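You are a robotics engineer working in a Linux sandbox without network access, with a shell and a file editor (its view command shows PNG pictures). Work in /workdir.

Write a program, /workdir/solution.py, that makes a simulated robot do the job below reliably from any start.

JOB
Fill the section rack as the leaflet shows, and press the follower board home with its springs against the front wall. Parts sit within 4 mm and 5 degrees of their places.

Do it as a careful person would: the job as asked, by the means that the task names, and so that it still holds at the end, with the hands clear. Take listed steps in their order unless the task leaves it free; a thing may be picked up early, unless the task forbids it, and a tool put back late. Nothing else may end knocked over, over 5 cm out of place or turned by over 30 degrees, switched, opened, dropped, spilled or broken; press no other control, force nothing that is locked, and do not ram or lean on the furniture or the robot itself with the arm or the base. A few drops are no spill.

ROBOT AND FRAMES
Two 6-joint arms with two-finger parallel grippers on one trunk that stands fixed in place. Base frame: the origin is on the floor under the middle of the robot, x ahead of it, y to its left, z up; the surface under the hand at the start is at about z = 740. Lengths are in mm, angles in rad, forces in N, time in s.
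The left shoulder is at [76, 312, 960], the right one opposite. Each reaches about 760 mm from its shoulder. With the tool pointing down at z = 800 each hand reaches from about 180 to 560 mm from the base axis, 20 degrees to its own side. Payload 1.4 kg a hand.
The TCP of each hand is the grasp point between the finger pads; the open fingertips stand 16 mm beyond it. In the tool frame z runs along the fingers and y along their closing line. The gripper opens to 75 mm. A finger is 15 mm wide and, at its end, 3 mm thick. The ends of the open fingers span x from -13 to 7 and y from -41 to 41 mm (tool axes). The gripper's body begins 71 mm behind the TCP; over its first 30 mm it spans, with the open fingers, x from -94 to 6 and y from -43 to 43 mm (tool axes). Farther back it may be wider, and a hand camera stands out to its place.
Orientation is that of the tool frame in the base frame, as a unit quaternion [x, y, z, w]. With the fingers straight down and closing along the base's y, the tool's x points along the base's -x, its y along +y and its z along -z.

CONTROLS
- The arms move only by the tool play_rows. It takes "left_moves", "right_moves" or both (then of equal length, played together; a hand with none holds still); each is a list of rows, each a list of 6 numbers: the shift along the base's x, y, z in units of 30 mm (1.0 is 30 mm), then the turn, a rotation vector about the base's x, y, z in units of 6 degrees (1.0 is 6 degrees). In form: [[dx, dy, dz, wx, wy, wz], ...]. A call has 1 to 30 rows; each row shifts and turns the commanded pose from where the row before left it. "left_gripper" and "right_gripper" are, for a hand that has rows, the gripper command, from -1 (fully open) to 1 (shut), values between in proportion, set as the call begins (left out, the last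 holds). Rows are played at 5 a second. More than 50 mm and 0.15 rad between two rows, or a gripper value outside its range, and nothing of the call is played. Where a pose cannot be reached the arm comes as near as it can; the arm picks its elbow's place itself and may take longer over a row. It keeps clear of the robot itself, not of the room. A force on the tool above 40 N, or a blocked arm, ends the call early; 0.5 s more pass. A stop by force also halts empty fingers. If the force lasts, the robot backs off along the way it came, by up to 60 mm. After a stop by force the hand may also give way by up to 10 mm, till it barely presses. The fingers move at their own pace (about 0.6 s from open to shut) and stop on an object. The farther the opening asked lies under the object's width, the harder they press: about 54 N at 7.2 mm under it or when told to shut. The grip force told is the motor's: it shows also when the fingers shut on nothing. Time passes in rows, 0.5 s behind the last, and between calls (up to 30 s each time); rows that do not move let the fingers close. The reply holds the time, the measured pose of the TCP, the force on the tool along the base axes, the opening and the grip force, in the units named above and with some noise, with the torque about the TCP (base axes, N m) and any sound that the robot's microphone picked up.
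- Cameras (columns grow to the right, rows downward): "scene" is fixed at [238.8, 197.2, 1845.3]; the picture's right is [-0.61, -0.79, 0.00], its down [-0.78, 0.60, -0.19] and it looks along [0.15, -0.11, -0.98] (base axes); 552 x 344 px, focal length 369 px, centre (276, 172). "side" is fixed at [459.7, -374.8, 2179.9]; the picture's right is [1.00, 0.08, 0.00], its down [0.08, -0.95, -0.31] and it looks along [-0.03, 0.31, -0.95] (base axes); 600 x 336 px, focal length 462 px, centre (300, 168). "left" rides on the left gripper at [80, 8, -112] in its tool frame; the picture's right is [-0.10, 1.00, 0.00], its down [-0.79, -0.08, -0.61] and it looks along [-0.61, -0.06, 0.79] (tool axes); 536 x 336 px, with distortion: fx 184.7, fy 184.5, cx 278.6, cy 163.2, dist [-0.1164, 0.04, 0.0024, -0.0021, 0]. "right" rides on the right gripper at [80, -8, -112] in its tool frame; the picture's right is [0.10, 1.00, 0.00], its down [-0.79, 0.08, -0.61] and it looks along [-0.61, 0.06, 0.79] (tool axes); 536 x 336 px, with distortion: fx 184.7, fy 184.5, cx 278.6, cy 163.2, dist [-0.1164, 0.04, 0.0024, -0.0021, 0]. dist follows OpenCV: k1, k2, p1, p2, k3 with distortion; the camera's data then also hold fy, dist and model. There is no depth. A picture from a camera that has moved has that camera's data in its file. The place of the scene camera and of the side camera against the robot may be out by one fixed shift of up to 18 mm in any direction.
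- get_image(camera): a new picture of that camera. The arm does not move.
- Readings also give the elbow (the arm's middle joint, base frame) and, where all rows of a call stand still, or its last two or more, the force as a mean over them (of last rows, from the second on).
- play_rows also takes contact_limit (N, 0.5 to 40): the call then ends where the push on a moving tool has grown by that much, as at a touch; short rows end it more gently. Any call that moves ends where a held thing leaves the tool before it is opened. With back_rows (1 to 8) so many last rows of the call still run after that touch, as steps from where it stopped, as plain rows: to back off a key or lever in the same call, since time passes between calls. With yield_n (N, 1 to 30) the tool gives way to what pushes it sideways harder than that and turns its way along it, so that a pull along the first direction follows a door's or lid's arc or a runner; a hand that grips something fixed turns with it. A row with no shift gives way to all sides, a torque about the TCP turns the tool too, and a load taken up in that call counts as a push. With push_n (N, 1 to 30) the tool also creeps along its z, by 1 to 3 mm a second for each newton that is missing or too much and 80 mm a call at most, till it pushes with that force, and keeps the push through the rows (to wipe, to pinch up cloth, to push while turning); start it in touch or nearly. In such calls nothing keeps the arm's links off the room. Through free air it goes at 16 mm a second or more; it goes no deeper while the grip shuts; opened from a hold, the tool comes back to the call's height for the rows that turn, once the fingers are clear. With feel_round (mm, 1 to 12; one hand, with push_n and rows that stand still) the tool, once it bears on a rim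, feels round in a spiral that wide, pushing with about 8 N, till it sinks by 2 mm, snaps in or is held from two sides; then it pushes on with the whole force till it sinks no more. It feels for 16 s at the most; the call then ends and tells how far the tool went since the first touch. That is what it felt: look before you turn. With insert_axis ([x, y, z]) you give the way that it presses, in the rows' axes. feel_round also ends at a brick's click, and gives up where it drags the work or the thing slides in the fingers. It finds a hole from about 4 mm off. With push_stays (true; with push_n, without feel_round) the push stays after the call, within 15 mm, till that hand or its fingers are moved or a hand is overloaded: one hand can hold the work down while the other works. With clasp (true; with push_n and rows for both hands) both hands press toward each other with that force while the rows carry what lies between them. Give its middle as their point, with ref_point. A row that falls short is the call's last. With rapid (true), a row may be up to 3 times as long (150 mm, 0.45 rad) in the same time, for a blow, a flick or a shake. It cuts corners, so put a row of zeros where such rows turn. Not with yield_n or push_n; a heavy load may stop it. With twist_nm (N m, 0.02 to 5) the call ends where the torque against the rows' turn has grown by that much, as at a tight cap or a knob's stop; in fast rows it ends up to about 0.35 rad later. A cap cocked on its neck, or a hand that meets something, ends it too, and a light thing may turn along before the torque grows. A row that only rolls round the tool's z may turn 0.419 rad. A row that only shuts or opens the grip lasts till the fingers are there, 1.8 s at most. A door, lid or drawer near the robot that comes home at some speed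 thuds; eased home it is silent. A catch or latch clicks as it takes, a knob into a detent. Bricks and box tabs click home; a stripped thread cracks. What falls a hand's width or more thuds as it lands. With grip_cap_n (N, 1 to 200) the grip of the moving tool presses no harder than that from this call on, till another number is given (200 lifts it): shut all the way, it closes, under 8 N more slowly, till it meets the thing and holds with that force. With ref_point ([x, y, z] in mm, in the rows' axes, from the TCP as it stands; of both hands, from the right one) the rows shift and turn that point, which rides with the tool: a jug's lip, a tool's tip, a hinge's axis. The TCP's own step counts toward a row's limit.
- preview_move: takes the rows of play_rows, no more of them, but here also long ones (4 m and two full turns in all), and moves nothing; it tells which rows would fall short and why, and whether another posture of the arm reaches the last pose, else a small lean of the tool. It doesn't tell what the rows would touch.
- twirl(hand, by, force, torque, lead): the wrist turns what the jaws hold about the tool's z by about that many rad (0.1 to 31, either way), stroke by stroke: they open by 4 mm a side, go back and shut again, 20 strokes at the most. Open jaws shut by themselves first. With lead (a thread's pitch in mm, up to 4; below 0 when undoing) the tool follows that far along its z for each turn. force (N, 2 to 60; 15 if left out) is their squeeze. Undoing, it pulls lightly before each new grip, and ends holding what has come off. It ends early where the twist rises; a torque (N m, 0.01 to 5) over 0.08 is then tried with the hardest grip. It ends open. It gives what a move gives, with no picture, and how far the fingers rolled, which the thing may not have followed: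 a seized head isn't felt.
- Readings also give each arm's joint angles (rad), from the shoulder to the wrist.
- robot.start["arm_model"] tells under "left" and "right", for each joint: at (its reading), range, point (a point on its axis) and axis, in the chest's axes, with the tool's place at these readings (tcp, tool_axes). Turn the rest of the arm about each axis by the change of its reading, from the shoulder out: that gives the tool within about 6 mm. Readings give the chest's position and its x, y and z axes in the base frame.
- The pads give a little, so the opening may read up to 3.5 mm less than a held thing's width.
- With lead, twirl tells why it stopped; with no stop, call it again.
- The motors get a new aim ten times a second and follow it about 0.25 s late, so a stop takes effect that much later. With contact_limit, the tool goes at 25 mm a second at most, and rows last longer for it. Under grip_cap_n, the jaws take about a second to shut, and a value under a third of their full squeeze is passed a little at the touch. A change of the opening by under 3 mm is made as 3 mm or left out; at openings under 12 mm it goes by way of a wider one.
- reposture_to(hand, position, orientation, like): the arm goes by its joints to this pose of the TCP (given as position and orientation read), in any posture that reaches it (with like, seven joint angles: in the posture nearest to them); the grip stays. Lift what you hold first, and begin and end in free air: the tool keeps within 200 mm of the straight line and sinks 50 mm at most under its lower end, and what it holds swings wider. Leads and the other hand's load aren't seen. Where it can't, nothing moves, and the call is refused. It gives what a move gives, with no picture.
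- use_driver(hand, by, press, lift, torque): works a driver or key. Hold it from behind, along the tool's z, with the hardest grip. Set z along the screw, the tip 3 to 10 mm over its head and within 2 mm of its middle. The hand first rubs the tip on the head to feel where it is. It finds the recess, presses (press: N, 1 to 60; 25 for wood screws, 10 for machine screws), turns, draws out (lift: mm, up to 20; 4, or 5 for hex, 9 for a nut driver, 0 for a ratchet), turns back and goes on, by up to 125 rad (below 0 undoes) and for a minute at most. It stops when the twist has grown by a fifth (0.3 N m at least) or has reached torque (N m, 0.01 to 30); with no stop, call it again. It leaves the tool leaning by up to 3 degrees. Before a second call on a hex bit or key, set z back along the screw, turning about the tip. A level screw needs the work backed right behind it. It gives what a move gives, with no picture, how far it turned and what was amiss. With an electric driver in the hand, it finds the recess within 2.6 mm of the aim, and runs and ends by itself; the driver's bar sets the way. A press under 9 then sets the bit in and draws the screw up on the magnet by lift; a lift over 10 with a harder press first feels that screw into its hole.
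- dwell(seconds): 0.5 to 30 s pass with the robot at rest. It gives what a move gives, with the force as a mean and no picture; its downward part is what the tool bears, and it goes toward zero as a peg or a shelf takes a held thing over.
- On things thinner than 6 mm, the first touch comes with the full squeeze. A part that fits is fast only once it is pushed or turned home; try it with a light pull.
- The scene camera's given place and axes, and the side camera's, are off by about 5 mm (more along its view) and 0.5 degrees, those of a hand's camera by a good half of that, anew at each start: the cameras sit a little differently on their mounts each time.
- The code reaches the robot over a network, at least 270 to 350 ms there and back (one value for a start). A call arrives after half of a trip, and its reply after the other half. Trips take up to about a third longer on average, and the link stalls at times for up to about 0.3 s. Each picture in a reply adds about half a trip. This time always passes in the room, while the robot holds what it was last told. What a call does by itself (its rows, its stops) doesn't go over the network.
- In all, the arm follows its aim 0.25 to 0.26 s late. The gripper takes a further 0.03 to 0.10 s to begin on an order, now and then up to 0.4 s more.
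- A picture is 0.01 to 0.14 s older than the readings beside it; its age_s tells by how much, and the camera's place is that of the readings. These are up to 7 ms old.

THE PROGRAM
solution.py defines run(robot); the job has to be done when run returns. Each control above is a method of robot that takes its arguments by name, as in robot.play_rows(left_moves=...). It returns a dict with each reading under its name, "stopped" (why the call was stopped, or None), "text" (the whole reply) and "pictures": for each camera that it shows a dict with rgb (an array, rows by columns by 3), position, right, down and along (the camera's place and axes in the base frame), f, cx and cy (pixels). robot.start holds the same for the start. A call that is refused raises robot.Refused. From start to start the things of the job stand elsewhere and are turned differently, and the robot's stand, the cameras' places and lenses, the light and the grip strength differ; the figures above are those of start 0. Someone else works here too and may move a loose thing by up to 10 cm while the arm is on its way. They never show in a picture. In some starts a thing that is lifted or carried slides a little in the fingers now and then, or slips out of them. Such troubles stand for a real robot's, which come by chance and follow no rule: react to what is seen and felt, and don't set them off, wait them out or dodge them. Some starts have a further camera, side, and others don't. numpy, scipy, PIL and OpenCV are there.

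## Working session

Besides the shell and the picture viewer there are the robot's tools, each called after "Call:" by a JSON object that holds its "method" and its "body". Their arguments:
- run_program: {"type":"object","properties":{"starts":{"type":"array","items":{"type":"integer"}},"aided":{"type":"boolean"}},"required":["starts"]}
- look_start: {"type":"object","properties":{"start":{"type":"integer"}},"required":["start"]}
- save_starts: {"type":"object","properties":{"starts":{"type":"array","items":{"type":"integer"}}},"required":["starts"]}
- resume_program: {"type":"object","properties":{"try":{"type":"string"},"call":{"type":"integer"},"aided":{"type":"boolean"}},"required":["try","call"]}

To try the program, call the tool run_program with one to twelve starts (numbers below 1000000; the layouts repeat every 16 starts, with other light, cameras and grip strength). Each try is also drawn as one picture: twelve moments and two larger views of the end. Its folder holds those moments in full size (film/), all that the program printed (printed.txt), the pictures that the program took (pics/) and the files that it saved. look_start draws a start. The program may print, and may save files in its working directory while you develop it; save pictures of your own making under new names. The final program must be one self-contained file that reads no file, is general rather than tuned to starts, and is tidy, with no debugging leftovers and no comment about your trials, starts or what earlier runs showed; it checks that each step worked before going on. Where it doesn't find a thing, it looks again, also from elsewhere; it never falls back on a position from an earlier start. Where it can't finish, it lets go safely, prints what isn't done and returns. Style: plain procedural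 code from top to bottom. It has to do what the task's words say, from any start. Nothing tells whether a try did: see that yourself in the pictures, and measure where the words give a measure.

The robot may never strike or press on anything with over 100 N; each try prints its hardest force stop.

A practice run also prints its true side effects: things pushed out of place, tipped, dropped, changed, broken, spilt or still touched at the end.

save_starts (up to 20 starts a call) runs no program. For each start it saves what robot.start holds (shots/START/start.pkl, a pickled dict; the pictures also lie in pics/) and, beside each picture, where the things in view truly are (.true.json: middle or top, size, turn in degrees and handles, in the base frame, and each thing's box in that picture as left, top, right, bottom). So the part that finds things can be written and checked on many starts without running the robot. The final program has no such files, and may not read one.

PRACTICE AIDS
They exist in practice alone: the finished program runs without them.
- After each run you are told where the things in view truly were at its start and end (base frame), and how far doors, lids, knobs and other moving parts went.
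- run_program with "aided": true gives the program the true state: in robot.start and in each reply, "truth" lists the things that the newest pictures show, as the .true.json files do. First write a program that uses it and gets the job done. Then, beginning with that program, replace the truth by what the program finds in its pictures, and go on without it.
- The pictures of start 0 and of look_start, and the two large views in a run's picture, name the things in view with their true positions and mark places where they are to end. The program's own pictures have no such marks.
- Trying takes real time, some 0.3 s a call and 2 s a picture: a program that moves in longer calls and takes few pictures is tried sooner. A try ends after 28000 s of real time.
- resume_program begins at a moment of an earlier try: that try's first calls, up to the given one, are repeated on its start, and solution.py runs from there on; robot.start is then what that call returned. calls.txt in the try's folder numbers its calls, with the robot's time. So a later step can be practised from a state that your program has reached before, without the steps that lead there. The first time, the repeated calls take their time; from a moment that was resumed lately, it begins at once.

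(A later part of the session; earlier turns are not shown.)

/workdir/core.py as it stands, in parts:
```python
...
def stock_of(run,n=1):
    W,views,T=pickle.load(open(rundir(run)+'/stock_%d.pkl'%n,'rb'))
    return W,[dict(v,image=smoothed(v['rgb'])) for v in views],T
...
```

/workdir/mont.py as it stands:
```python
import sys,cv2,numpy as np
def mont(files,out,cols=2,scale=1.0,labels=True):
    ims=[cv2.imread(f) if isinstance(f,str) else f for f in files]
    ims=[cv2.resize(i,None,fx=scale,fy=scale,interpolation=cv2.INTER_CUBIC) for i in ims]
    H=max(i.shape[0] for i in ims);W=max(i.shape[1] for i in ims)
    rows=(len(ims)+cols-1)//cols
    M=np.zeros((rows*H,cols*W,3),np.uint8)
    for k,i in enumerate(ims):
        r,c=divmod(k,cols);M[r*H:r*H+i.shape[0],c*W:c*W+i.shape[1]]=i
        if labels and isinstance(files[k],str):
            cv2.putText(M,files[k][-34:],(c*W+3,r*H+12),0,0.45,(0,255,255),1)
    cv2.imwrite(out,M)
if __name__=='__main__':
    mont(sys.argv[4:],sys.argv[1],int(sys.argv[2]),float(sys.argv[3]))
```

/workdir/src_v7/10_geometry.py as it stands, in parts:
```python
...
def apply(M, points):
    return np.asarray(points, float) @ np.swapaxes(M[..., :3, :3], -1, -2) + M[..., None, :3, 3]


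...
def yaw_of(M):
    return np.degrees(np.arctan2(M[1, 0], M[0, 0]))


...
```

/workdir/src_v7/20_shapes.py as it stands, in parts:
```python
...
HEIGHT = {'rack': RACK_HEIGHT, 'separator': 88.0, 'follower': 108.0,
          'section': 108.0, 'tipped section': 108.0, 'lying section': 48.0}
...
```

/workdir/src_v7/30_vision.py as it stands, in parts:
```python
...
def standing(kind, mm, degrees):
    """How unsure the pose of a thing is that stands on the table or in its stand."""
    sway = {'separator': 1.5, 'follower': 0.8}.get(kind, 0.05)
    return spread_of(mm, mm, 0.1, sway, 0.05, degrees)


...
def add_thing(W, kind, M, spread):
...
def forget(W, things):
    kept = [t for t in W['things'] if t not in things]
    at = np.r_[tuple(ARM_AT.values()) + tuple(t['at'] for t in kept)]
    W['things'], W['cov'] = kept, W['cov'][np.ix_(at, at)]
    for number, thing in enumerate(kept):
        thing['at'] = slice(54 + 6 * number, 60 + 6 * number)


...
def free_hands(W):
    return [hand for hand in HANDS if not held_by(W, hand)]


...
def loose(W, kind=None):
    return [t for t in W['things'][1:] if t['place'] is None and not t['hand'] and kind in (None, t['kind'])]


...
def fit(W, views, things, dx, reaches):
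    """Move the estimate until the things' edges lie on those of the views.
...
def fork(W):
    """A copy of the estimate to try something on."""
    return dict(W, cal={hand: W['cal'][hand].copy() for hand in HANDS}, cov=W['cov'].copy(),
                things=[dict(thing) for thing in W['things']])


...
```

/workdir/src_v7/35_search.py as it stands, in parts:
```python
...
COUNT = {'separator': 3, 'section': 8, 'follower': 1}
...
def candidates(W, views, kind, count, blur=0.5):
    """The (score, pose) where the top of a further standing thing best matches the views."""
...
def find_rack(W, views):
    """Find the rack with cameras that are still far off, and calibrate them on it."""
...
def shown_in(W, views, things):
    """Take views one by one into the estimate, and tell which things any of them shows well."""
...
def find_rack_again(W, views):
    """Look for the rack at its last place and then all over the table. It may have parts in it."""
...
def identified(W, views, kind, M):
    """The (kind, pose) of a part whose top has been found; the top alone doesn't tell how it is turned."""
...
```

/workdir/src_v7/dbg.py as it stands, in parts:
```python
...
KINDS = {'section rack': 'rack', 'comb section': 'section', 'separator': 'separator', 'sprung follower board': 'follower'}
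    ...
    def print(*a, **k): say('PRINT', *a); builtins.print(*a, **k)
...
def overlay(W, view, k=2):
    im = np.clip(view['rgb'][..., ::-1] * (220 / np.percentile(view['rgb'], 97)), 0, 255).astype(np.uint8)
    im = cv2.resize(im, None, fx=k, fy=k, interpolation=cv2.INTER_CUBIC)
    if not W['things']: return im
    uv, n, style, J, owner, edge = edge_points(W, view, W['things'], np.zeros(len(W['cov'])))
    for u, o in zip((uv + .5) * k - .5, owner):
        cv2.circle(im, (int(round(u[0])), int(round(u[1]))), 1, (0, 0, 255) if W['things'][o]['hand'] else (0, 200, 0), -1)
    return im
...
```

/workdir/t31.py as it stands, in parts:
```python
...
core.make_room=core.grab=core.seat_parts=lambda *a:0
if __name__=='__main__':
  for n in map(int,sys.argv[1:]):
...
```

```bash
cd /workdir && export OMP_NUM_THREADS=1 OPENBLAS_NUM_THREADS=1; ls runs/050_start146 | head -30; ls runs/050_start146/stock*; cat t58.py; cat > t63.py <<'E'
from core import *
W,views,T=stock_of('050_start146',int(sys.argv[1]))
print(len(views))
for t in T:
    if t['name'] in KINDS: print(t['name'],t['centre'],t['yaw'],t['tilt'])
find_rack_again(W,views[:18])
W0=fork(W)
for vs in (views[:18],views):
    W=fork(W0)
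    forget(W,loose(W))
    for kind in ('section','tipped section','lying section'):
        print(kind,[(round(s,2),M[:2,3].round(),round(yaw_of(M))) for s,M in candidates(W,vs,kind,4)])
ims=[overlay(W0,v,1) for v in views[:9]]
cv2.imwrite('v/a.jpg',np.vstack([np.hstack(ims[i:i+3]) for i in (0,3,6)]))
E
python3 t63.py 14
```

```text
calls.txt
film
film.png
look_001.pkl
look_002.pkl
look_003.pkl
look_004.pkl
look_005.pkl
look_006.pkl
look_007.pkl
look_008.pkl
look_009.pkl
look_010.pkl
look_011.pkl
look_012.pkl
look_013.pkl
look_014.pkl
look_015.pkl
look_016.pkl
look_017.pkl
look_018.pkl
look_019.pkl
look_020.pkl
look_021.pkl
look_022.pkl
look_023.pkl
look_024.pkl
look_025.pkl
look_026.pkl
look_027.pkl
runs/050_start146/stock_14.pkl
runs/050_start146/stock_18.pkl
runs/050_start146/stock_2.pkl
runs/050_start146/stock_21.pkl
runs/050_start146/stock_24.pkl
runs/050_start146/stock_27.pkl
import core
from core import *
from multiprocessing import Pool
def job(f):
    run,n=f.split('/')[-2],int(f.split('_')[-1][:-4]); W,views,T=stock_of(run,n)
    if len(free_hands(W))<2 or not views: return ''
    out=[]
    def bg(W, views, guesses):
        merits = []
        for kind, M in guesses:
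            trial = fork(W)
            thing = add_thing(trial, kind, M, standing(kind, 1, 0.3) * (1 if kind == 'rack' else 3))
            merits.append(fit(trial, views, [thing], np.zeros(len(trial['cov'])), (8, 5, 3, 2.5, 2))[2][0])
        if guesses[0][0]=='section': out.append('%.2f/%.2f(%.2f)'%(merits[0][1],merits[1][1],merit([merits[1]])/merit([merits[0]])))
        return guesses[np.argmax([merit([m]) for m in merits])]
    core.best_guess=bg
    t0=time.process_time()
    ok=find_rack_again(W,views) if W['things'] else find_rack(W,views)
    ok=ok and find_parts(W,views)
    return '%s %d %d %s %s %s %.0fs'%(run,n,len(views),ok,[t['kind'][:3] for t in loose(W) if ' ' in t['kind']],' '.join(out),time.process_time()-t0)
with Pool(2) as p:
    for r in p.imap(job,sorted(glob.glob('runs/%s/stock_*.pkl'%sys.argv[1]))):
        if r: print(r,flush=True)
54
section rack [387.0, 17.0, 798.0] -99.0 0
separator [398.0, 16.0, 800.0] -99.0 0
separator [347.0, 23.0, 800.0] -99.0 0
separator [449.0, 7.0, 800.0] -99.0 0
comb section [603.0, 273.0, 794.0] -66.0 0
comb section [621.0, -177.0, 794.0] -118.0 0
comb section [380.0, 74.0, 800.0] 81.0 0
comb section [364.0, -35.0, 800.0] 81.0 0
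comb section [433.0, 65.0, 800.0] 81.0 0
comb section [416.0, -41.0, 800.0] -99.0 0
comb section [483.0, 58.0, 800.0] 81.0 0
comb section [466.0, -50.0, 800.0] 81.0 0
sprung follower board [475.0, -304.0, 802.0] -180.0 0
section rack [387.0, 17.0, 798.0] -99.0 0
separator [398.0, 16.0, 800.0] -99.0 0
separator [347.0, 23.0, 800.0] -99.0 0
separator [449.0, 7.0, 800.0] -99.0 0
comb section [603.0, 273.0, 794.0] -66.0 0
comb section [621.0, -177.0, 794.0] -118.0 0
comb section [380.0, 74.0, 800.0] 81.0 0
comb section [364.0, -35.0, 800.0] 81.0 0
comb section [433.0, 65.0, 800.0] 81.0 0
comb section [416.0, -41.0, 800.0] -99.0 0
comb section [483.0, 58.0, 800.0] 81.0 0
comb section [466.0, -50.0, 800.0] 81.0 0
sprung follower board [475.0, -304.0, 802.0] -180.0 0
section rack [387.0, 17.0, 798.0] -99.0 0
separator [398.0, 16.0, 800.0] -99.0 0
separator [347.0, 23.0, 800.0] -99.0 0
separator [449.0, 7.0, 800.0] -99.0 0
comb section [603.0, 273.0, 794.0] -66.0 0
comb section [621.0, -177.0, 794.0] -118.0 0
comb section [380.0, 74.0, 800.0] 81.0 0
comb section [364.0, -35.0, 800.0] 81.0 0
comb section [433.0, 65.0, 800.0] 81.0 0
comb section [416.0, -41.0, 800.0] -99.0 0
comb section [483.0, 58.0, 800.0] 81.0 0
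comb section [466.0, -50.0, 800.0] 81.0 0
sprung follower board [475.0, -304.0, 802.0] -180.0 0
section rack [387.0, 17.0, 798.0] -99.0 0
separator [398.0, 16.0, 800.0] -99.0 0
separator [347.0, 23.0, 800.0] -99.0 0
separator [449.0, 7.0, 800.0] -99.0 0
comb section [603.0, 273.0, 794.0] -66.0 0
comb section [621.0, -177.0, 794.0] -118.0 0
comb section [380.0, 74.0, 800.0] 81.0 0
comb section [364.0, -35.0, 800.0] 81.0 0
comb section [433.0, 65.0, 800.0] 81.0 0
comb section [416.0, -41.0, 800.0] -99.0 0
comb section [483.0, 58.0, 800.0] 81.0 0
comb section [466.0, -50.0, 800.0] 81.0 0
sprung follower board [475.0, -304.0, 802.0] -180.0 0
section rack [387.0, 17.0, 798.0] -99.0 0
separator [398.0, 16.0, 800.0] -99.0 0
separator [347.0, 23.0, 800.0] -99.0 0
separator [449.0, 7.0, 800.0] -99.0 0
comb section [603.0, 273.0, 794.0] -66.0 0
comb section [621.0, -177.0, 794.0] -118.0 0
comb section [380.0, 74.0, 800.0] 81.0 0
comb section [364.0, -35.0, 800.0] 81.0 0
comb section [433.0, 65.0, 800.0] 81.0 0
comb section [416.0, -41.0, 800.0] -99.0 0
comb section [483.0, 58.0, 800.0] 81.0 0
comb section [466.0, -50.0, 800.0] 81.0 0
sprung follower board [475.0, -304.0, 802.0] -180.0 0
section rack [387.0, 17.0, 798.0] -99.0 0
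separator [398.0, 16.0, 800.0] -99.0 0
separator [347.0, 23.0, 800.0] -99.0 0
separator [449.0, 7.0, 800.0] -99.0 0
comb section [603.0, 273.0, 794.0] -66.0 0
comb section [621.0, -177.0, 794.0] -118.0 0
comb section [380.0, 74.0, 800.0] 81.0 0
comb section [364.0, -35.0, 800.0] 81.0 0
comb section [433.0, 65.0, 800.0] 81.0 0
comb section [416.0, -41.0, 800.0] -99.0 0
comb section [483.0, 58.0, 800.0] 81.0 0
comb section [466.0, -50.0, 800.0] 81.0 0
sprung follower board [475.0, -304.0, 802.0] -180.0 0
section rack [387.0, 17.0, 798.0] -99.0 0
separator [398.0, 16.0, 800.0] -99.0 0
separator [347.0, 23.0, 800.0] -99.0 0
separator [449.0, 7.0, 800.0] -99.0 0
comb section [603.0, 273.0, 794.0] -66.0 0
comb section [621.0, -177.0, 794.0] -118.0 0
comb section [380.0, 74.0, 800.0] 81.0 0
comb section [364.0, -35.0, 800.0] 81.0 0
comb section [433.0, 65.0, 800.0] 81.0 0
comb section [416.0, -41.0, 800.0] -99.0 0
comb section [483.0, 58.0, 800.0] 81.0 0
comb section [466.0, -50.0, 800.0] 81.0 0
sprung follower board [475.0, -304.0, 802.0] -180.0 0
section rack [387.0, 17.0, 798.0] -99.0 0
separator [398.0, 16.0, 800.0] -99.0 0
separator [347.0, 23.0, 800.0] -99.0 0
separator [449.0, 7.0, 800.0] -99.0 0
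comb section [603.0, 273.0, 794.0] -66.0 0
comb section [621.0, -177.0, 794.0] -118.0 0
comb section [380.0, 74.0, 800.0] 81.0 0
comb section [364.0, -35.0, 800.0] 81.0 0
comb section [433.0, 65.0, 800.0] 81.0 0
comb section [416.0, -41.0, 800.0] -99.0 0
comb section [483.0, 58.0, 800.0] 81.0 0
comb section [466.0, -50.0, 800.0] 81.0 0
sprung follower board [475.0, -304.0, 802.0] -180.0 0
section rack [387.0, 17.0, 798.0] -99.0 0
separator [398.0, 16.0, 800.0] -99.0 0
separator [347.0, 23.0, 800.0] -99.0 0
separator [449.0, 7.0, 800.0] -99.0 0
comb section [603.0, 273.0, 794.0] -66.0 0
comb section [621.0, -177.0, 794.0] -118.0 0
comb section [380.0, 74.0, 800.0] 81.0 0
comb section [364.0, -35.0, 800.0] 81.0 0
comb section [433.0, 65.0, 800.0] 81.0 0
comb section [416.0, -41.0, 800.0] -99.0 0
comb section [483.0, 58.0, 800.0] 81.0 0
comb section [466.0, -50.0, 800.0] 81.0 0
sprung follower board [475.0, -304.0, 802.0] -180.0 0
section rack [387.0, 17.0, 798.0] -99.0 0
separator [398.0, 16.0, 800.0] -99.0 0
separator [347.0, 23.0, 800.0] -99.0 0
separator [449.0, 7.0, 800.0] -99.0 0
comb section [603.0, 273.0, 794.0] -66.0 0
comb section [621.0, -177.0, 794.0] -118.0 0
comb section [380.0, 74.0, 800.0] 81.0 0
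comb section [364.0, -35.0, 800.0] 81.0 0
comb section [433.0, 65.0, 800.0] 81.0 0
comb section [416.0, -41.0, 800.0] -99.0 0
comb section [483.0, 58.0, 800.0] 81.0 0
comb section [466.0, -50.0, 800.0] 81.0 0
sprung follower board [475.0, -304.0, 802.0] -180.0 0
section rack [387.0, 17.0, 798.0] -99.0 0
separator [398.0, 16.0, 800.0] -99.0 0
separator [347.0, 23.0, 800.0] -99.0 0
separator [449.0, 7.0, 800.0] -99.0 0
comb section [603.0, 273.0, 794.0] -66.0 0
comb section [621.0, -177.0, 794.0] -118.0 0
comb section [380.0, 74.0, 800.0] 81.0 0
comb section [364.0, -35.0, 800.0] 81.0 0
comb section [433.0, 65.0, 800.0] 81.0 0
comb section [416.0, -41.0, 800.0] -99.0 0
comb section [483.0, 58.0, 800.0] 81.0 0
comb section [466.0, -50.0, 800.0] 81.0 0
sprung follower board [475.0, -304.0, 802.0] -180.0 0
section rack [387.0, 17.0, 798.0] -99.0 0
separator [398.0, 16.0, 800.0] -99.0 0
separator [347.0, 23.0, 800.0] -99.0 0
separator [449.0, 7.0, 800.0] -99.0 0
comb section [603.0, 273.0, 794.0] -66.0 0
comb section [621.0, -177.0, 794.0] -118.0 0
comb section [380.0, 74.0, 800.0] 81.0 0
comb section [364.0, -35.0, 800.0] 81.0 0
comb section [433.0, 65.0, 800.0] 81.0 0
comb section [416.0, -41.0, 800.0] -99.0 0
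comb section [483.0, 58.0, 800.0] 81.0 0
comb section [466.0, -50.0, 800.0] 81.0 0
sprung follower board [475.0, -304.0, 802.0] -180.0 0
section rack [387.0, 17.0, 798.0] -99.0 0
separator [398.0, 16.0, 800.0] -99.0 0
separator [347.0, 23.0, 800.0] -99.0 0
separator [449.0, 7.0, 800.0] -99.0 0
comb section [603.0, 273.0, 794.0] -66.0 0
comb section [621.0, -177.0, 794.0] -118.0 0
comb section [380.0, 74.0, 800.0] 81.0 0
comb section [364.0, -35.0, 800.0] 81.0 0
comb section [433.0, 65.0, 800.0] 81.0 0
comb section [416.0, -41.0, 800.0] -99.0 0
comb section [483.0, 58.0, 800.0] 81.0 0
comb section [466.0, -50.0, 800.0] 81.0 0
sprung follower board [475.0, -304.0, 802.0] -180.0 0
section rack [387.0, 17.0, 798.0] -99.0 0
separator [398.0, 16.0, 800.0] -99.0 0
separator [347.0, 23.0, 800.0] -99.0 0
separator [449.0, 7.0, 800.0] -99.0 0
comb section [603.0, 273.0, 794.0] -66.0 0
comb section [621.0, -177.0, 794.0] -118.0 0
comb section [380.0, 74.0, 800.0] 81.0 0
comb section [364.0, -35.0, 800.0] 81.0 0
comb section [433.0, 65.0, 800.0] 81.0 0
comb section [416.0, -41.0, 800.0] -99.0 0
comb section [483.0, 58.0, 800.0] 81.0 0
comb section [466.0, -50.0, 800.0] 81.0 0
sprung follower board [475.0, -304.0, 802.0] -180.0 0
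section rack [387.0, 17.0, 798.0] -99.0 0
separator [398.0, 16.0, 800.0] -99.0 0
separator [347.0, 23.0, 800.0] -99.0 0
separator [449.0, 7.0, 800.0] -99.0 0
comb section [603.0, 273.0, 794.0] -66.0 0
comb section [621.0, -177.0, 794.0] -118.0 0
comb section [380.0, 74.0, 800.0] 81.0 0
comb section [364.0, -35.0, 800.0] 81.0 0
comb section [433.0, 65.0, 800.0] 81.0 0
comb section [416.0, -41.0, 800.0] -99.0 0
comb section [483.0, 58.0, 800.0] 81.0 0
comb section [466.0, -50.0, 800.0] 81.0 0
sprung follower board [475.0, -304.0, 802.0] -180.0 0
section rack [387.0, 17.0, 798.0] -99.0 0
separator [398.0, 16.0, 800.0] -99.0 0
separator [347.0, 23.0, 800.0] -99.0 0
separator [449.0, 7.0, 800.0] -99.0 0
comb section [603.0, 273.0, 794.0] -66.0 0
comb section [621.0, -177.0, 794.0] -118.0 0
comb section [380.0, 74.0, 800.0] 81.0 0
comb section [364.0, -35.0, 800.0] 81.0 0
comb section [433.0, 65.0, 800.0] 81.0 0
comb section [416.0, -41.0, 800.0] -99.0 0
comb section [483.0, 58.0, 800.0] 81.0 0
comb section [466.0, -50.0, 800.0] 81.0 0
sprung follower board [475.0, -304.0, 802.0] -180.0 0
section rack [387.0, 17.0, 798.0] -99.0 0
separator [398.0, 16.0, 800.0] -99.0 0
separator [347.0, 23.0, 800.0] -99.0 0
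separator [449.0, 7.0, 800.0] -99.0 0
comb section [603.0, 273.0, 794.0] -66.0 0
comb section [621.0, -177.0, 794.0] -118.0 0
comb section [380.0, 74.0, 800.0] 81.0 0
comb section [364.0, -35.0, 800.0] 81.0 0
comb section [433.0, 65.0, 800.0] 81.0 0
comb section [416.0, -41.0, 800.0] -99.0 0
comb section [483.0, 58.0, 800.0] 81.0 0
comb section [466.0, -50.0, 800.0] 81.0 0
sprung follower board [475.0, -304.0, 802.0] -180.0 0
section rack [387.0, 17.0, 798.0] -99.0 0
separator [398.0, 16.0, 800.0] -99.0 0
separator [347.0, 23.0, 800.0] -99.0 0
separator [449.0, 7.0, 800.0] -99.0 0
comb section [603.0, 273.0, 794.0] -66.0 0
comb section [621.0, -177.0, 794.0] -118.0 0
comb section [380.0, 74.0, 800.0] 81.0 0
comb section [364.0, -35.0, 800.0] 81.0 0
comb section [433.0, 65.0, 800.0] 81.0 0
comb section [416.0, -41.0, 800.0] -99.0 0
comb section [483.0, 58.0, 800.0] 81.0 0
comb section [466.0, -50.0, 800.0] 81.0 0
sprung follower board [475.0, -304.0, 802.0] -180.0 0
section rack [387.0, 17.0, 798.0] -99.0 0
separator [398.0, 16.0, 800.0] -99.0 0
separator [347.0, 23.0, 800.0] -99.0 0
separator [449.0, 7.0, 800.0] -99.0 0
comb section [603.0, 273.0, 794.0] -66.0 0
comb section [621.0, -177.0, 794.0] -118.0 0
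comb section [380.0, 74.0, 800.0] 81.0 0
comb section [364.0, -35.0, 800.0] 81.0 0
comb section [433.0, 65.0, 800.0] 81.0 0
comb section [416.0, -41.0, 800.0] -99.0 0
comb section [483.0, 58.0, 800.0] 81.0 0
comb section [466.0, -50.0, 800.0] 81.0 0
sprung follower board [475.0, -304.0, 802.0] -180.0 0
section rack [387.0, 17.0, 798.0] -99.0 0
separator [398.0, 16.0, 800.0] -99.0 0
separator [347.0, 23.0, 800.0] -99.0 0
separator [449.0, 7.0, 800.0] -99.0 0
comb section [603.0, 273.0, 794.0] -66.0 0
comb section [621.0, -177.0, 794.0] -118.0 0
comb section [380.0, 74.0, 800.0] 81.0 0
comb section [364.0, -35.0, 800.0] 81.0 0
comb section [433.0, 65.0, 800.0] 81.0 0
comb section [416.0, -41.0, 800.0] -99.0 0
comb section [483.0, 58.0, 800.0] 81.0 0
comb section [466.0, -50.0, 800.0] 81.0 0
sprung follower board [475.0, -304.0, 802.0] -180.0 0
section rack [387.0, 17.0, 798.0] -99.0 0
separator [398.0, 16.0, 800.0] -99.0 0
separator [347.0, 23.0, 800.0] -99.0 0
separator [449.0, 7.0, 800.0] -99.0 0
comb section [603.0, 273.0, 794.0] -66.0 0
comb section [621.0, -177.0, 794.0] -118.0 0
comb section [380.0, 74.0, 800.0] 81.0 0
comb section [364.0, -35.0, 800.0] 81.0 0
comb section [433.0, 65.0, 800.0] 81.0 0
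comb section [416.0, -41.0, 800.0] -99.0 0
comb section [483.0, 58.0, 800.0] 81.0 0
comb section [466.0, -50.0, 800.0] 81.0 0
sprung follower board [475.0, -304.0, 802.0] -180.0 0
section rack [387.0, 17.0, 798.0] -99.0 0
separator [398.0, 16.0, 800.0] -99.0 0
separator [347.0, 23.0, 800.0] -99.0 0
separator [449.0, 7.0, 800.0] -99.0 0
comb section [603.0, 273.0, 794.0] -66.0 0
comb section [621.0, -177.0, 794.0] -118.0 0
comb section [380.0, 74.0, 800.0] 81.0 0
comb section [364.0, -35.0, 800.0] 81.0 0
comb section [433.0, 65.0, 800.0] 81.0 0
comb section [416.0, -41.0, 800.0] -99.0 0
comb section [483.0, 58.0, 800.0] 81.0 0
comb section [466.0, -50.0, 800.0] 81.0 0
sprung follower board [475.0, -304.0, 802.0] -180.0 0
section rack [387.0, 17.0, 798.0] -99.0 0
separator [398.0, 16.0, 800.0] -99.0 0
separator [347.0, 23.0, 800.0] -99.0 0
separator [449.0, 7.0, 800.0] -99.0 0
comb section [603.0, 273.0, 794.0] -66.0 0
comb section [621.0, -177.0, 794.0] -118.0 0
comb section [380.0, 74.0, 800.0] 81.0 0
comb section [364.0, -35.0, 800.0] 81.0 0
comb section [433.0, 65.0, 800.0] 81.0 0
comb section [416.0, -41.0, 800.0] -99.0 0
comb section [483.0, 58.0, 800.0] 81.0 0
comb section [466.0, -50.0, 800.0] 81.0 0
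sprung follower board [475.0, -304.0, 802.0] -180.0 0
section rack [387.0, 17.0, 798.0] -99.0 0
separator [398.0, 16.0, 800.0] -99.0 0
separator [347.0, 23.0, 800.0] -99.0 0
separator [449.0, 7.0, 800.0] -99.0 0
comb section [603.0, 273.0, 794.0] -66.0 0
comb section [621.0, -177.0, 794.0] -118.0 0
comb section [380.0, 74.0, 800.0] 81.0 0
comb section [364.0, -35.0, 800.0] 81.0 0
comb section [433.0, 65.0, 800.0] 81.0 0
comb section [416.0, -41.0, 800.0] -99.0 0
comb section [483.0, 58.0, 800.0] 81.0 0
comb section [466.0, -50.0, 800.0] 81.0 0
sprung follower board [475.0, -304.0, 802.0] -180.0 0
section rack [387.0, 17.0, 798.0] -99.0 0
separator [398.0, 16.0, 800.0] -99.0 0
< truncated lines 375-437 >
...rung follower board [475.0, -304.0, 802.0] -180.0 0
section rack [387.0, 17.0, 798.0] -99.0 0
separator [398.0, 16.0, 800.0] -99.0 0
separator [347.0, 23.0, 800.0] -99.0 0
separator [449.0, 7.0, 800.0] -99.0 0
comb section [603.0, 273.0, 794.0] -66.0 0
comb section [621.0, -177.0, 794.0] -118.0 0
comb section [380.0, 74.0, 800.0] 81.0 0
comb section [364.0, -35.0, 800.0] 81.0 0
comb section [433.0, 65.0, 800.0] 81.0 0
comb section [416.0, -41.0, 800.0] -99.0 0
comb section [483.0, 58.0, 800.0] 81.0 0
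comb section [466.0, -50.0, 800.0] 81.0 0
sprung follower board [475.0, -304.0, 802.0] -180.0 0
section rack [387.0, 17.0, 798.0] -99.0 0
separator [398.0, 16.0, 800.0] -99.0 0
separator [347.0, 23.0, 800.0] -99.0 0
separator [449.0, 7.0, 800.0] -99.0 0
comb section [603.0, 273.0, 794.0] -66.0 0
comb section [621.0, -177.0, 794.0] -118.0 0
comb section [380.0, 74.0, 800.0] 81.0 0
comb section [364.0, -35.0, 800.0] 81.0 0
comb section [433.0, 65.0, 800.0] 81.0 0
comb section [416.0, -41.0, 800.0] -99.0 0
comb section [483.0, 58.0, 800.0] 81.0 0
comb section [466.0, -50.0, 800.0] 81.0 0
sprung follower board [475.0, -304.0, 802.0] -180.0 0
section rack [387.0, 17.0, 798.0] -99.0 0
separator [398.0, 16.0, 800.0] -99.0 0
separator [347.0, 23.0, 800.0] -99.0 0
separator [449.0, 7.0, 800.0] -99.0 0
comb section [603.0, 273.0, 794.0] -66.0 0
comb section [621.0, -177.0, 794.0] -118.0 0
comb section [380.0, 74.0, 800.0] 81.0 0
comb section [364.0, -35.0, 800.0] 81.0 0
comb section [433.0, 65.0, 800.0] 81.0 0
comb section [416.0, -41.0, 800.0] -99.0 0
comb section [483.0, 58.0, 800.0] 81.0 0
comb section [466.0, -50.0, 800.0] 81.0 0
sprung follower board [475.0, -304.0, 802.0] -180.0 0
section rack [387.0, 17.0, 798.0] -99.0 0
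separator [398.0, 16.0, 800.0] -99.0 0
separator [347.0, 23.0, 800.0] -99.0 0
separator [449.0, 7.0, 800.0] -99.0 0
comb section [603.0, 273.0, 794.0] -66.0 0
comb section [621.0, -177.0, 794.0] -118.0 0
comb section [380.0, 74.0, 800.0] 81.0 0
comb section [364.0, -35.0, 800.0] 81.0 0
comb section [433.0, 65.0, 800.0] 81.0 0
comb section [416.0, -41.0, 800.0] -99.0 0
comb section [483.0, 58.0, 800.0] 81.0 0
comb section [466.0, -50.0, 800.0] 81.0 0
sprung follower board [475.0, -304.0, 802.0] -180.0 0
section rack [387.0, 17.0, 798.0] -99.0 0
separator [398.0, 16.0, 800.0] -99.0 0
separator [347.0, 23.0, 800.0] -99.0 0
separator [449.0, 7.0, 800.0] -99.0 0
comb section [603.0, 273.0, 794.0] -66.0 0
comb section [621.0, -177.0, 794.0] -118.0 0
comb section [380.0, 74.0, 800.0] 81.0 0
comb section [364.0, -35.0, 800.0] 81.0 0
comb section [433.0, 65.0, 800.0] 81.0 0
comb section [416.0, -41.0, 800.0] -99.0 0
comb section [483.0, 58.0, 800.0] 81.0 0
comb section [466.0, -50.0, 800.0] 81.0 0
sprung follower board [475.0, -304.0, 802.0] -180.0 0
section rack [387.0, 17.0, 798.0] -99.0 0
separator [398.0, 16.0, 800.0] -99.0 0
separator [347.0, 23.0, 800.0] -99.0 0
separator [449.0, 7.0, 800.0] -99.0 0
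comb section [603.0, 273.0, 794.0] -66.0 0
comb section [621.0, -177.0, 794.0] -118.0 0
comb section [380.0, 74.0, 800.0] 81.0 0
comb section [364.0, -35.0, 800.0] 81.0 0
comb section [433.0, 65.0, 800.0] 81.0 0
comb section [416.0, -41.0, 800.0] -99.0 0
comb section [483.0, 58.0, 800.0] 81.0 0
comb section [466.0, -50.0, 800.0] 81.0 0
sprung follower board [475.0, -304.0, 802.0] -180.0 0
section rack [387.0, 17.0, 798.0] -99.0 0
separator [398.0, 16.0, 800.0] -99.0 0
separator [347.0, 23.0, 800.0] -99.0 0
separator [449.0, 7.0, 800.0] -99.0 0
comb section [603.0, 273.0, 794.0] -66.0 0
comb section [621.0, -177.0, 794.0] -118.0 0
comb section [380.0, 74.0, 800.0] 81.0 0
comb section [364.0, -35.0, 800.0] 81.0 0
comb section [433.0, 65.0, 800.0] 81.0 0
comb section [416.0, -41.0, 800.0] -99.0 0
comb section [483.0, 58.0, 800.0] 81.0 0
comb section [466.0, -50.0, 800.0] 81.0 0
sprung follower board [475.0, -304.0, 802.0] -180.0 0
section rack [387.0, 17.0, 798.0] -99.0 0
separator [398.0, 16.0, 800.0] -99.0 0
separator [347.0, 23.0, 800.0] -99.0 0
separator [449.0, 7.0, 800.0] -99.0 0
comb section [603.0, 273.0, 794.0] -66.0 0
comb section [621.0, -177.0, 794.0] -118.0 0
comb section [380.0, 74.0, 800.0] 81.0 0
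comb section [364.0, -35.0, 800.0] 81.0 0
comb section [433.0, 65.0, 800.0] 81.0 0
comb section [416.0, -41.0, 800.0] -99.0 0
comb section [483.0, 58.0, 800.0] 81.0 0
comb section [466.0, -50.0, 800.0] 81.0 0
sprung follower board [475.0, -304.0, 802.0] -180.0 0
section rack [387.0, 17.0, 798.0] -99.0 0
separator [398.0, 16.0, 800.0] -99.0 0
separator [347.0, 23.0, 800.0] -99.0 0
separator [449.0, 7.0, 800.0] -99.0 0
comb section [603.0, 273.0, 794.0] -66.0 0
comb section [621.0, -177.0, 794.0] -118.0 0
comb section [380.0, 74.0, 800.0] 81.0 0
comb section [364.0, -35.0, 800.0] 81.0 0
comb section [433.0, 65.0, 800.0] 81.0 0
comb section [416.0, -41.0, 800.0] -99.0 0
comb section [483.0, 58.0, 800.0] 81.0 0
comb section [466.0, -50.0, 800.0] 81.0 0
sprung follower board [475.0, -304.0, 802.0] -180.0 0
section rack [387.0, 17.0, 798.0] -99.0 0
separator [398.0, 16.0, 800.0] -99.0 0
separator [347.0, 23.0, 800.0] -99.0 0
separator [449.0, 7.0, 800.0] -99.0 0
comb section [603.0, 273.0, 794.0] -66.0 0
comb section [621.0, -177.0, 794.0] -118.0 0
comb section [380.0, 74.0, 800.0] 81.0 0
comb section [364.0, -35.0, 800.0] 81.0 0
comb section [433.0, 65.0, 800.0] 81.0 0
comb section [416.0, -41.0, 800.0] -99.0 0
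comb section [483.0, 58.0, 800.0] 81.0 0
comb section [466.0, -50.0, 800.0] 81.0 0
sprung follower board [475.0, -304.0, 802.0] -180.0 0
section rack [387.0, 17.0, 798.0] -99.0 0
separator [398.0, 16.0, 800.0] -99.0 0
separator [347.0, 23.0, 800.0] -99.0 0
separator [449.0, 7.0, 800.0] -99.0 0
comb section [603.0, 273.0, 794.0] -66.0 0
comb section [621.0, -177.0, 794.0] -118.0 0
comb section [380.0, 74.0, 800.0] 81.0 0
comb section [364.0, -35.0, 800.0] 81.0 0
comb section [433.0, 65.0, 800.0] 81.0 0
comb section [416.0, -41.0, 800.0] -99.0 0
comb section [483.0, 58.0, 800.0] 81.0 0
comb section [466.0, -50.0, 800.0] 81.0 0
sprung follower board [475.0, -304.0, 802.0] -180.0 0
section rack [387.0, 17.0, 798.0] -99.0 0
separator [398.0, 16.0, 800.0] -99.0 0
separator [347.0, 23.0, 800.0] -99.0 0
separator [449.0, 7.0, 800.0] -99.0 0
comb section [603.0, 273.0, 794.0] -66.0 0
comb section [621.0, -177.0, 794.0] -118.0 0
comb section [380.0, 74.0, 800.0] 81.0 0
comb section [364.0, -35.0, 800.0] 81.0 0
comb section [433.0, 65.0, 800.0] 81.0 0
comb section [416.0, -41.0, 800.0] -99.0 0
comb section [483.0, 58.0, 800.0] 81.0 0
comb section [466.0, -50.0, 800.0] 81.0 0
sprung follower board [475.0, -304.0, 802.0] -180.0 0
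section rack [387.0, 17.0, 798.0] -99.0 0
separator [398.0, 16.0, 800.0] -99.0 0
separator [347.0, 23.0, 800.0] -99.0 0
separator [449.0, 7.0, 800.0] -99.0 0
comb section [603.0, 273.0, 794.0] -66.0 0
comb section [621.0, -177.0, 794.0] -118.0 0
comb section [380.0, 74.0, 800.0] 81.0 0
comb section [364.0, -35.0, 800.0] 81.0 0
comb section [433.0, 65.0, 800.0] 81.0 0
comb section [416.0, -41.0, 800.0] -99.0 0
comb section [483.0, 58.0, 800.0] 81.0 0
comb section [466.0, -50.0, 800.0] 81.0 0
sprung follower board [475.0, -304.0, 802.0] -180.0 0
section rack [387.0, 17.0, 798.0] -99.0 0
separator [398.0, 16.0, 800.0] -99.0 0
separator [347.0, 23.0, 800.0] -99.0 0
separator [449.0, 7.0, 800.0] -99.0 0
comb section [603.0, 273.0, 794.0] -66.0 0
comb section [621.0, -177.0, 794.0] -118.0 0
comb section [380.0, 74.0, 800.0] 81.0 0
comb section [364.0, -35.0, 800.0] 81.0 0
comb section [433.0, 65.0, 800.0] 81.0 0
comb section [416.0, -41.0, 800.0] -99.0 0
comb section [483.0, 58.0, 800.0] 81.0 0
comb section [466.0, -50.0, 800.0] 81.0 0
sprung follower board [475.0, -304.0, 802.0] -180.0 0
section rack [387.0, 17.0, 798.0] -99.0 0
separator [398.0, 16.0, 800.0] -99.0 0
separator [347.0, 23.0, 800.0] -99.0 0
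separator [449.0, 7.0, 800.0] -99.0 0
comb section [603.0, 273.0, 794.0] -66.0 0
comb section [621.0, -177.0, 794.0] -118.0 0
comb section [380.0, 74.0, 800.0] 81.0 0
comb section [364.0, -35.0, 800.0] 81.0 0
comb section [433.0, 65.0, 800.0] 81.0 0
comb section [416.0, -41.0, 800.0] -99.0 0
comb section [483.0, 58.0, 800.0] 81.0 0
comb section [466.0, -50.0, 800.0] 81.0 0
sprung follower board [475.0, -304.0, 802.0] -180.0 0
section rack [387.0, 17.0, 798.0] -99.0 0
separator [398.0, 16.0, 800.0] -99.0 0
separator [347.0, 23.0, 800.0] -99.0 0
separator [449.0, 7.0, 800.0] -99.0 0
comb section [603.0, 273.0, 794.0] -66.0 0
comb section [621.0, -177.0, 794.0] -118.0 0
comb section [380.0, 74.0, 800.0] 81.0 0
comb section [364.0, -35.0, 800.0] 81.0 0
comb section [433.0, 65.0, 800.0] 81.0 0
comb section [416.0, -41.0, 800.0] -99.0 0
comb section [483.0, 58.0, 800.0] 81.0 0
comb section [466.0, -50.0, 800.0] 81.0 0
sprung follower board [475.0, -304.0, 802.0] -180.0 0
section rack [387.0, 17.0, 798.0] -99.0 0
separator [398.0, 16.0, 800.0] -99.0 0
separator [347.0, 23.0, 800.0] -99.0 0
separator [449.0, 7.0, 800.0] -99.0 0
comb section [603.0, 273.0, 794.0] -66.0 0
comb section [621.0, -177.0, 794.0] -118.0 0
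comb section [380.0, 74.0, 800.0] 81.0 0
comb section [364.0, -35.0, 800.0] 81.0 0
comb section [433.0, 65.0, 800.0] 81.0 0
comb section [416.0, -41.0, 800.0] -99.0 0
comb section [483.0, 58.0, 800.0] 81.0 0
comb section [466.0, -50.0, 800.0] 81.0 0
sprung follower board [475.0, -304.0, 802.0] -180.0 0
section rack [387.0, 17.0, 798.0] -99.0 0
separator [398.0, 16.0, 800.0] -99.0 0
separator [347.0, 23.0, 800.0] -99.0 0
separator [449.0, 7.0, 800.0] -99.0 0
comb section [603.0, 273.0, 794.0] -66.0 0
comb section [621.0, -177.0, 794.0] -118.0 0
comb section [380.0, 74.0, 800.0] 81.0 0
comb section [364.0, -35.0, 800.0] 81.0 0
comb section [433.0, 65.0, 800.0] 81.0 0
comb section [416.0, -41.0, 800.0] -99.0 0
comb section [483.0, 58.0, 800.0] 81.0 0
comb section [466.0, -50.0, 800.0] 81.0 0
sprung follower board [475.0, -304.0, 802.0] -180.0 0
section rack [387.0, 17.0, 798.0] -99.0 0
separator [398.0, 16.0, 800.0] -99.0 0
separator [347.0, 23.0, 800.0] -99.0 0
separator [449.0, 7.0, 800.0] -99.0 0
comb section [603.0, 273.0, 794.0] -66.0 0
comb section [621.0, -177.0, 794.0] -118.0 0
comb section [380.0, 74.0, 800.0] 81.0 0
comb section [364.0, -35.0, 800.0] 81.0 0
comb section [433.0, 65.0, 800.0] 81.0 0
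comb section [416.0, -41.0, 800.0] -99.0 0
comb section [483.0, 58.0, 800.0] 81.0 0
comb section [466.0, -50.0, 800.0] 81.0 0
sprung follower board [475.0, -304.0, 802.0] -180.0 0
section rack [387.0, 17.0, 798.0] -99.0 0
separator [398.0, 16.0, 800.0] -99.0 0
separator [347.0, 23.0, 800.0] -99.0 0
separator [449.0, 7.0, 800.0] -99.0 0
comb section [603.0, 273.0, 794.0] -66.0 0
comb section [621.0, -177.0, 794.0] -118.0 0
comb section [380.0, 74.0, 800.0] 81.0 0
comb section [364.0, -35.0, 800.0] 81.0 0
comb section [433.0, 65.0, 800.0] 81.0 0
comb section [416.0, -41.0, 800.0] -99.0 0
comb section [483.0, 58.0, 800.0] 81.0 0
comb section [466.0, -50.0, 800.0] 81.0 0
sprung follower board [475.0, -304.0, 802.0] -180.0 0
section rack [387.0, 17.0, 798.0] -99.0 0
separator [398.0, 16.0, 800.0] -99.0 0
separator [347.0, 23.0, 800.0] -99.0 0
separator [449.0, 7.0, 800.0] -99.0 0
comb section [603.0, 273.0, 794.0] -66.0 0
comb section [621.0, -177.0, 794.0] -118.0 0
comb section [380.0, 74.0, 800.0] 81.0 0
comb section [364.0, -35.0, 800.0] 81.0 0
comb section [433.0, 65.0, 800.0] 81.0 0
comb section [416.0, -41.0, 800.0] -99.0 0
comb section [483.0, 58.0, 800.0] 81.0 0
comb section [466.0, -50.0, 800.0] 81.0 0
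sprung follower board [475.0, -304.0, 802.0] -180.0 0
section rack [387.0, 17.0, 798.0] -99.0 0
separator [398.0, 16.0, 800.0] -99.0 0
separator [347.0, 23.0, 800.0] -99.0 0
separator [449.0, 7.0, 800.0] -99.0 0
comb section [603.0, 273.0, 794.0] -66.0 0
comb section [621.0, -177.0, 794.0] -118.0 0
comb section [380.0, 74.0, 800.0] 81.0 0
comb section [364.0, -35.0, 800.0] 81.0 0
comb section [433.0, 65.0, 800.0] 81.0 0
comb section [416.0, -41.0, 800.0] -99.0 0
comb section [483.0, 58.0, 800.0] 81.0 0
comb section [466.0, -50.0, 800.0] 81.0 0
sprung follower board [475.0, -304.0, 802.0] -180.0 0
section rack [387.0, 17.0, 798.0] -99.0 0
separator [398.0, 16.0, 800.0] -99.0 0
separator [347.0, 23.0, 800.0] -99.0 0
separator [449.0, 7.0, 800.0] -99.0 0
comb section [603.0, 273.0, 794.0] -66.0 0
comb section [621.0, -177.0, 794.0] -118.0 0
comb section [380.0, 74.0, 800.0] 81.0 0
comb section [364.0, -35.0, 800.0] 81.0 0
comb section [433.0, 65.0, 800.0] 81.0 0
comb section [416.0, -41.0, 800.0] -99.0 0
comb section [483.0, 58.0, 800.0] 81.0 0
comb section [466.0, -50.0, 800.0] 81.0 0
sprung follower board [475.0, -304.0, 802.0] -180.0 0
section rack [387.0, 17.0, 798.0] -99.0 0
separator [398.0, 16.0, 800.0] -99.0 0
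separator [347.0, 23.0, 800.0] -99.0 0
separator [449.0, 7.0, 800.0] -99.0 0
comb section [603.0, 273.0, 794.0] -66.0 0
comb section [621.0, -177.0, 794.0] -118.0 0
comb section [380.0, 74.0, 800.0] 81.0 0
comb section [364.0, -35.0, 800.0] 81.0 0
comb section [433.0, 65.0, 800.0] 81.0 0
comb section [416.0, -41.0, 800.0] -99.0 0
comb section [483.0, 58.0, 800.0] 81.0 0
comb section [466.0, -50.0, 800.0] 81.0 0
sprung follower board [475.0, -304.0, 802.0] -180.0 0
section rack [387.0, 17.0, 798.0] -99.0 0
separator [398.0, 16.0, 800.0] -99.0 0
separator [347.0, 23.0, 800.0] -99.0 0
separator [449.0, 7.0, 800.0] -99.0 0
comb section [603.0, 273.0, 794.0] -66.0 0
comb section [621.0, -177.0, 794.0] -118.0 0
comb section [380.0, 74.0, 800.0] 81.0 0
comb section [364.0, -35.0, 800.0] 81.0 0
comb section [433.0, 65.0, 800.0] 81.0 0
comb section [416.0, -41.0, 800.0] -99.0 0
comb section [483.0, 58.0, 800.0] 81.0 0
comb section [466.0, -50.0, 800.0] 81.0 0
sprung follower board [475.0, -304.0, 802.0] -180.0 0
section [(np.float64(0.59), array([ 620., -178.]), 60), (np.float64(0.37), array([606., 272.]), 116), (np.float64(0.26), array([726., 174.]), 44), (np.float64(0.19), array([424., 378.]), 176)]
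tipped section [(np.float64(0.53), array([ 620., -178.]), 64), (np.float64(0.35), array([606., 272.]), 116), (np.float64(0.28), array([736., 176.]), 40), (np.float64(0.22), array([562., 252.]), 116)]
lying section [(np.float64(0.25), array([606., 266.]), 108), (np.float64(0.21), array([760., 190.]), 52), (np.float64(0.19), array([ 402., -606.]), 88), (np.float64(0.18), array([706.,  38.]), 80)]
section [(np.float64(0.67), array([ 620., -178.]), 60), (np.float64(0.41), array([606., 270.]), 116), (np.float64(0.29), array([738., 172.]), 44), (np.float64(0.21), array([696., 200.]), 40)]
tipped section [(np.float64(0.59), array([ 620., -178.]), 64), (np.float64(0.4), array([608., 272.]), 112), (np.float64(0.31), array([736., 176.]), 40), (np.float64(0.25), array([564., 252.]), 116)]
lying section [(np.float64(0.25), array([760., 190.]), 52), (np.float64(0.24), array([608., 268.]), 104), (np.float64(0.22), array([706.,  38.]), 80), (np.float64(0.21), array([ 294., -610.]), 92)]
```

View /workdir/v/a.jpg

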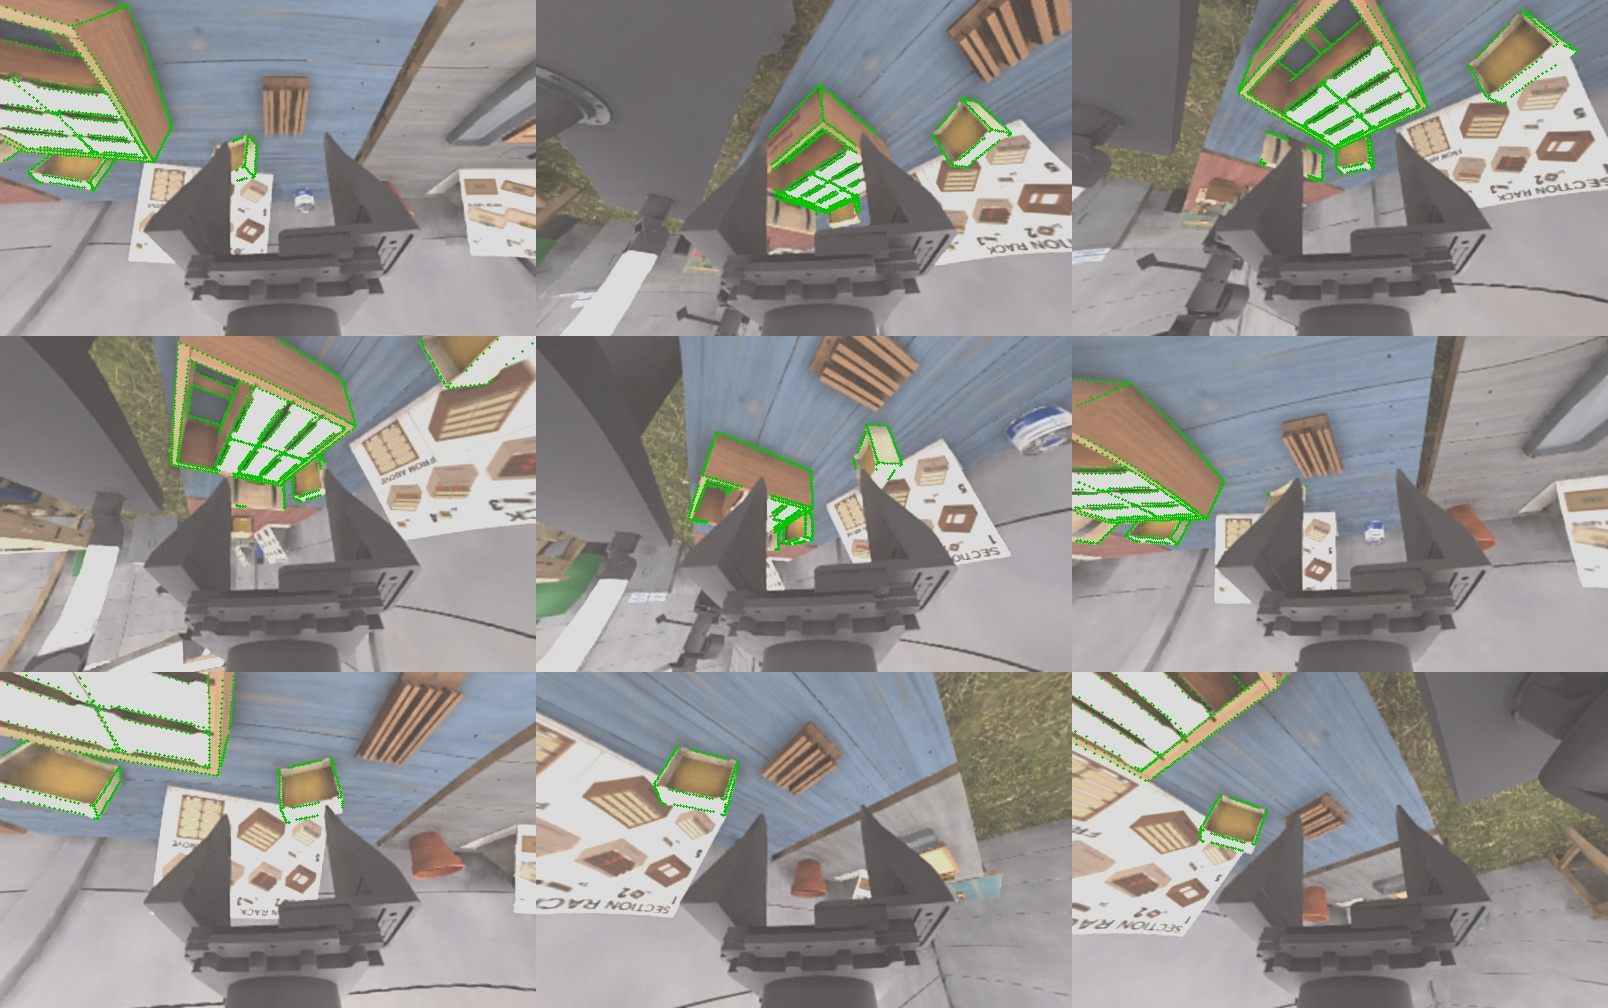

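```bash
cd /workdir && export OMP_NUM_THREADS=1 OPENBLAS_NUM_THREADS=1; cat > t64.py <<'E'
import core
from core import *
from multiprocessing import Pool
def job(f):
    run,n=f.split('/')[-2],int(f.split('_')[-1][:-4]); W,views,T=stock_of(run,n)
    views=views[:18]
    if len(free_hands(W))<2 or not views or not T: return []
    ok=find_rack_again(W,views) if W['things'] else find_rack(W,views)
    if not ok: return []
    forget(W,loose(W)); out=[]
    TT={(t['name'],tuple(t['centre'])):t for t in T if t['name'] in KINDS}.values()
    for kind,least in (('section',0.42),('follower',0.45),('separator',0.3),('tipped section',0.42),('lying section',0.3)):
        part=kind.split()[-1]
        missing = COUNT[part] - sum(t['kind'].endswith(part) for t in W['things'])
        if not missing and part!='section': continue
        keep=[]
        for k,(score,M) in enumerate(candidates(W,views,kind,missing+2)):
            if score<0.18: continue
            kd,N=identified(W,views,kind,M)
            trial=fork(W); thing=add_thing(trial,kd,N,standing(kd,1,0.3)*3)
            dx,_,seen=fit(trial,views,[thing],np.zeros(len(trial['cov'])),(8,5,3,2.5,2))
            c=apply(N,[(0,0,HEIGHT[kd]/2)])[0]
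            d,t=min(((np.linalg.norm(np.subtract(t['centre'],c)),t) for t in TT if KINDS[t['name']]==part),key=lambda p:p[0],default=(999,None))
            out.append((run,n,kind,kd,k<missing,round(score,2),seen[0][0],round(seen[0][1],2),round(d),t and t['tilt'],c.round()))
            if k<missing and score>least: keep.append((kd,N))
        things=[add_thing(W,kd,N,standing(kd,4,2)) for kd,N in keep]
        if things and part!='separator': shown_in(W,views,things)
    return out
if __name__=='__main__':
  R=[]
  with Pool(2) as p:
    for r in p.imap(job,sorted(sum([glob.glob('runs/%s/stock_*.pkl'%g) for g in sys.argv[1:]],[]))): R+=r
  pickle.dump(R,open('t64.pkl','wb'))
E
ls runs/050_*/stock_*.pkl runs/044_*/stock_*.pkl | wc -l; time python3 t64.py '050_*' '044_*'
```

```text
115
Still running in the background as job /tmp/bash_jobs.1000/ad2908f0b208 (pid 10942).
```

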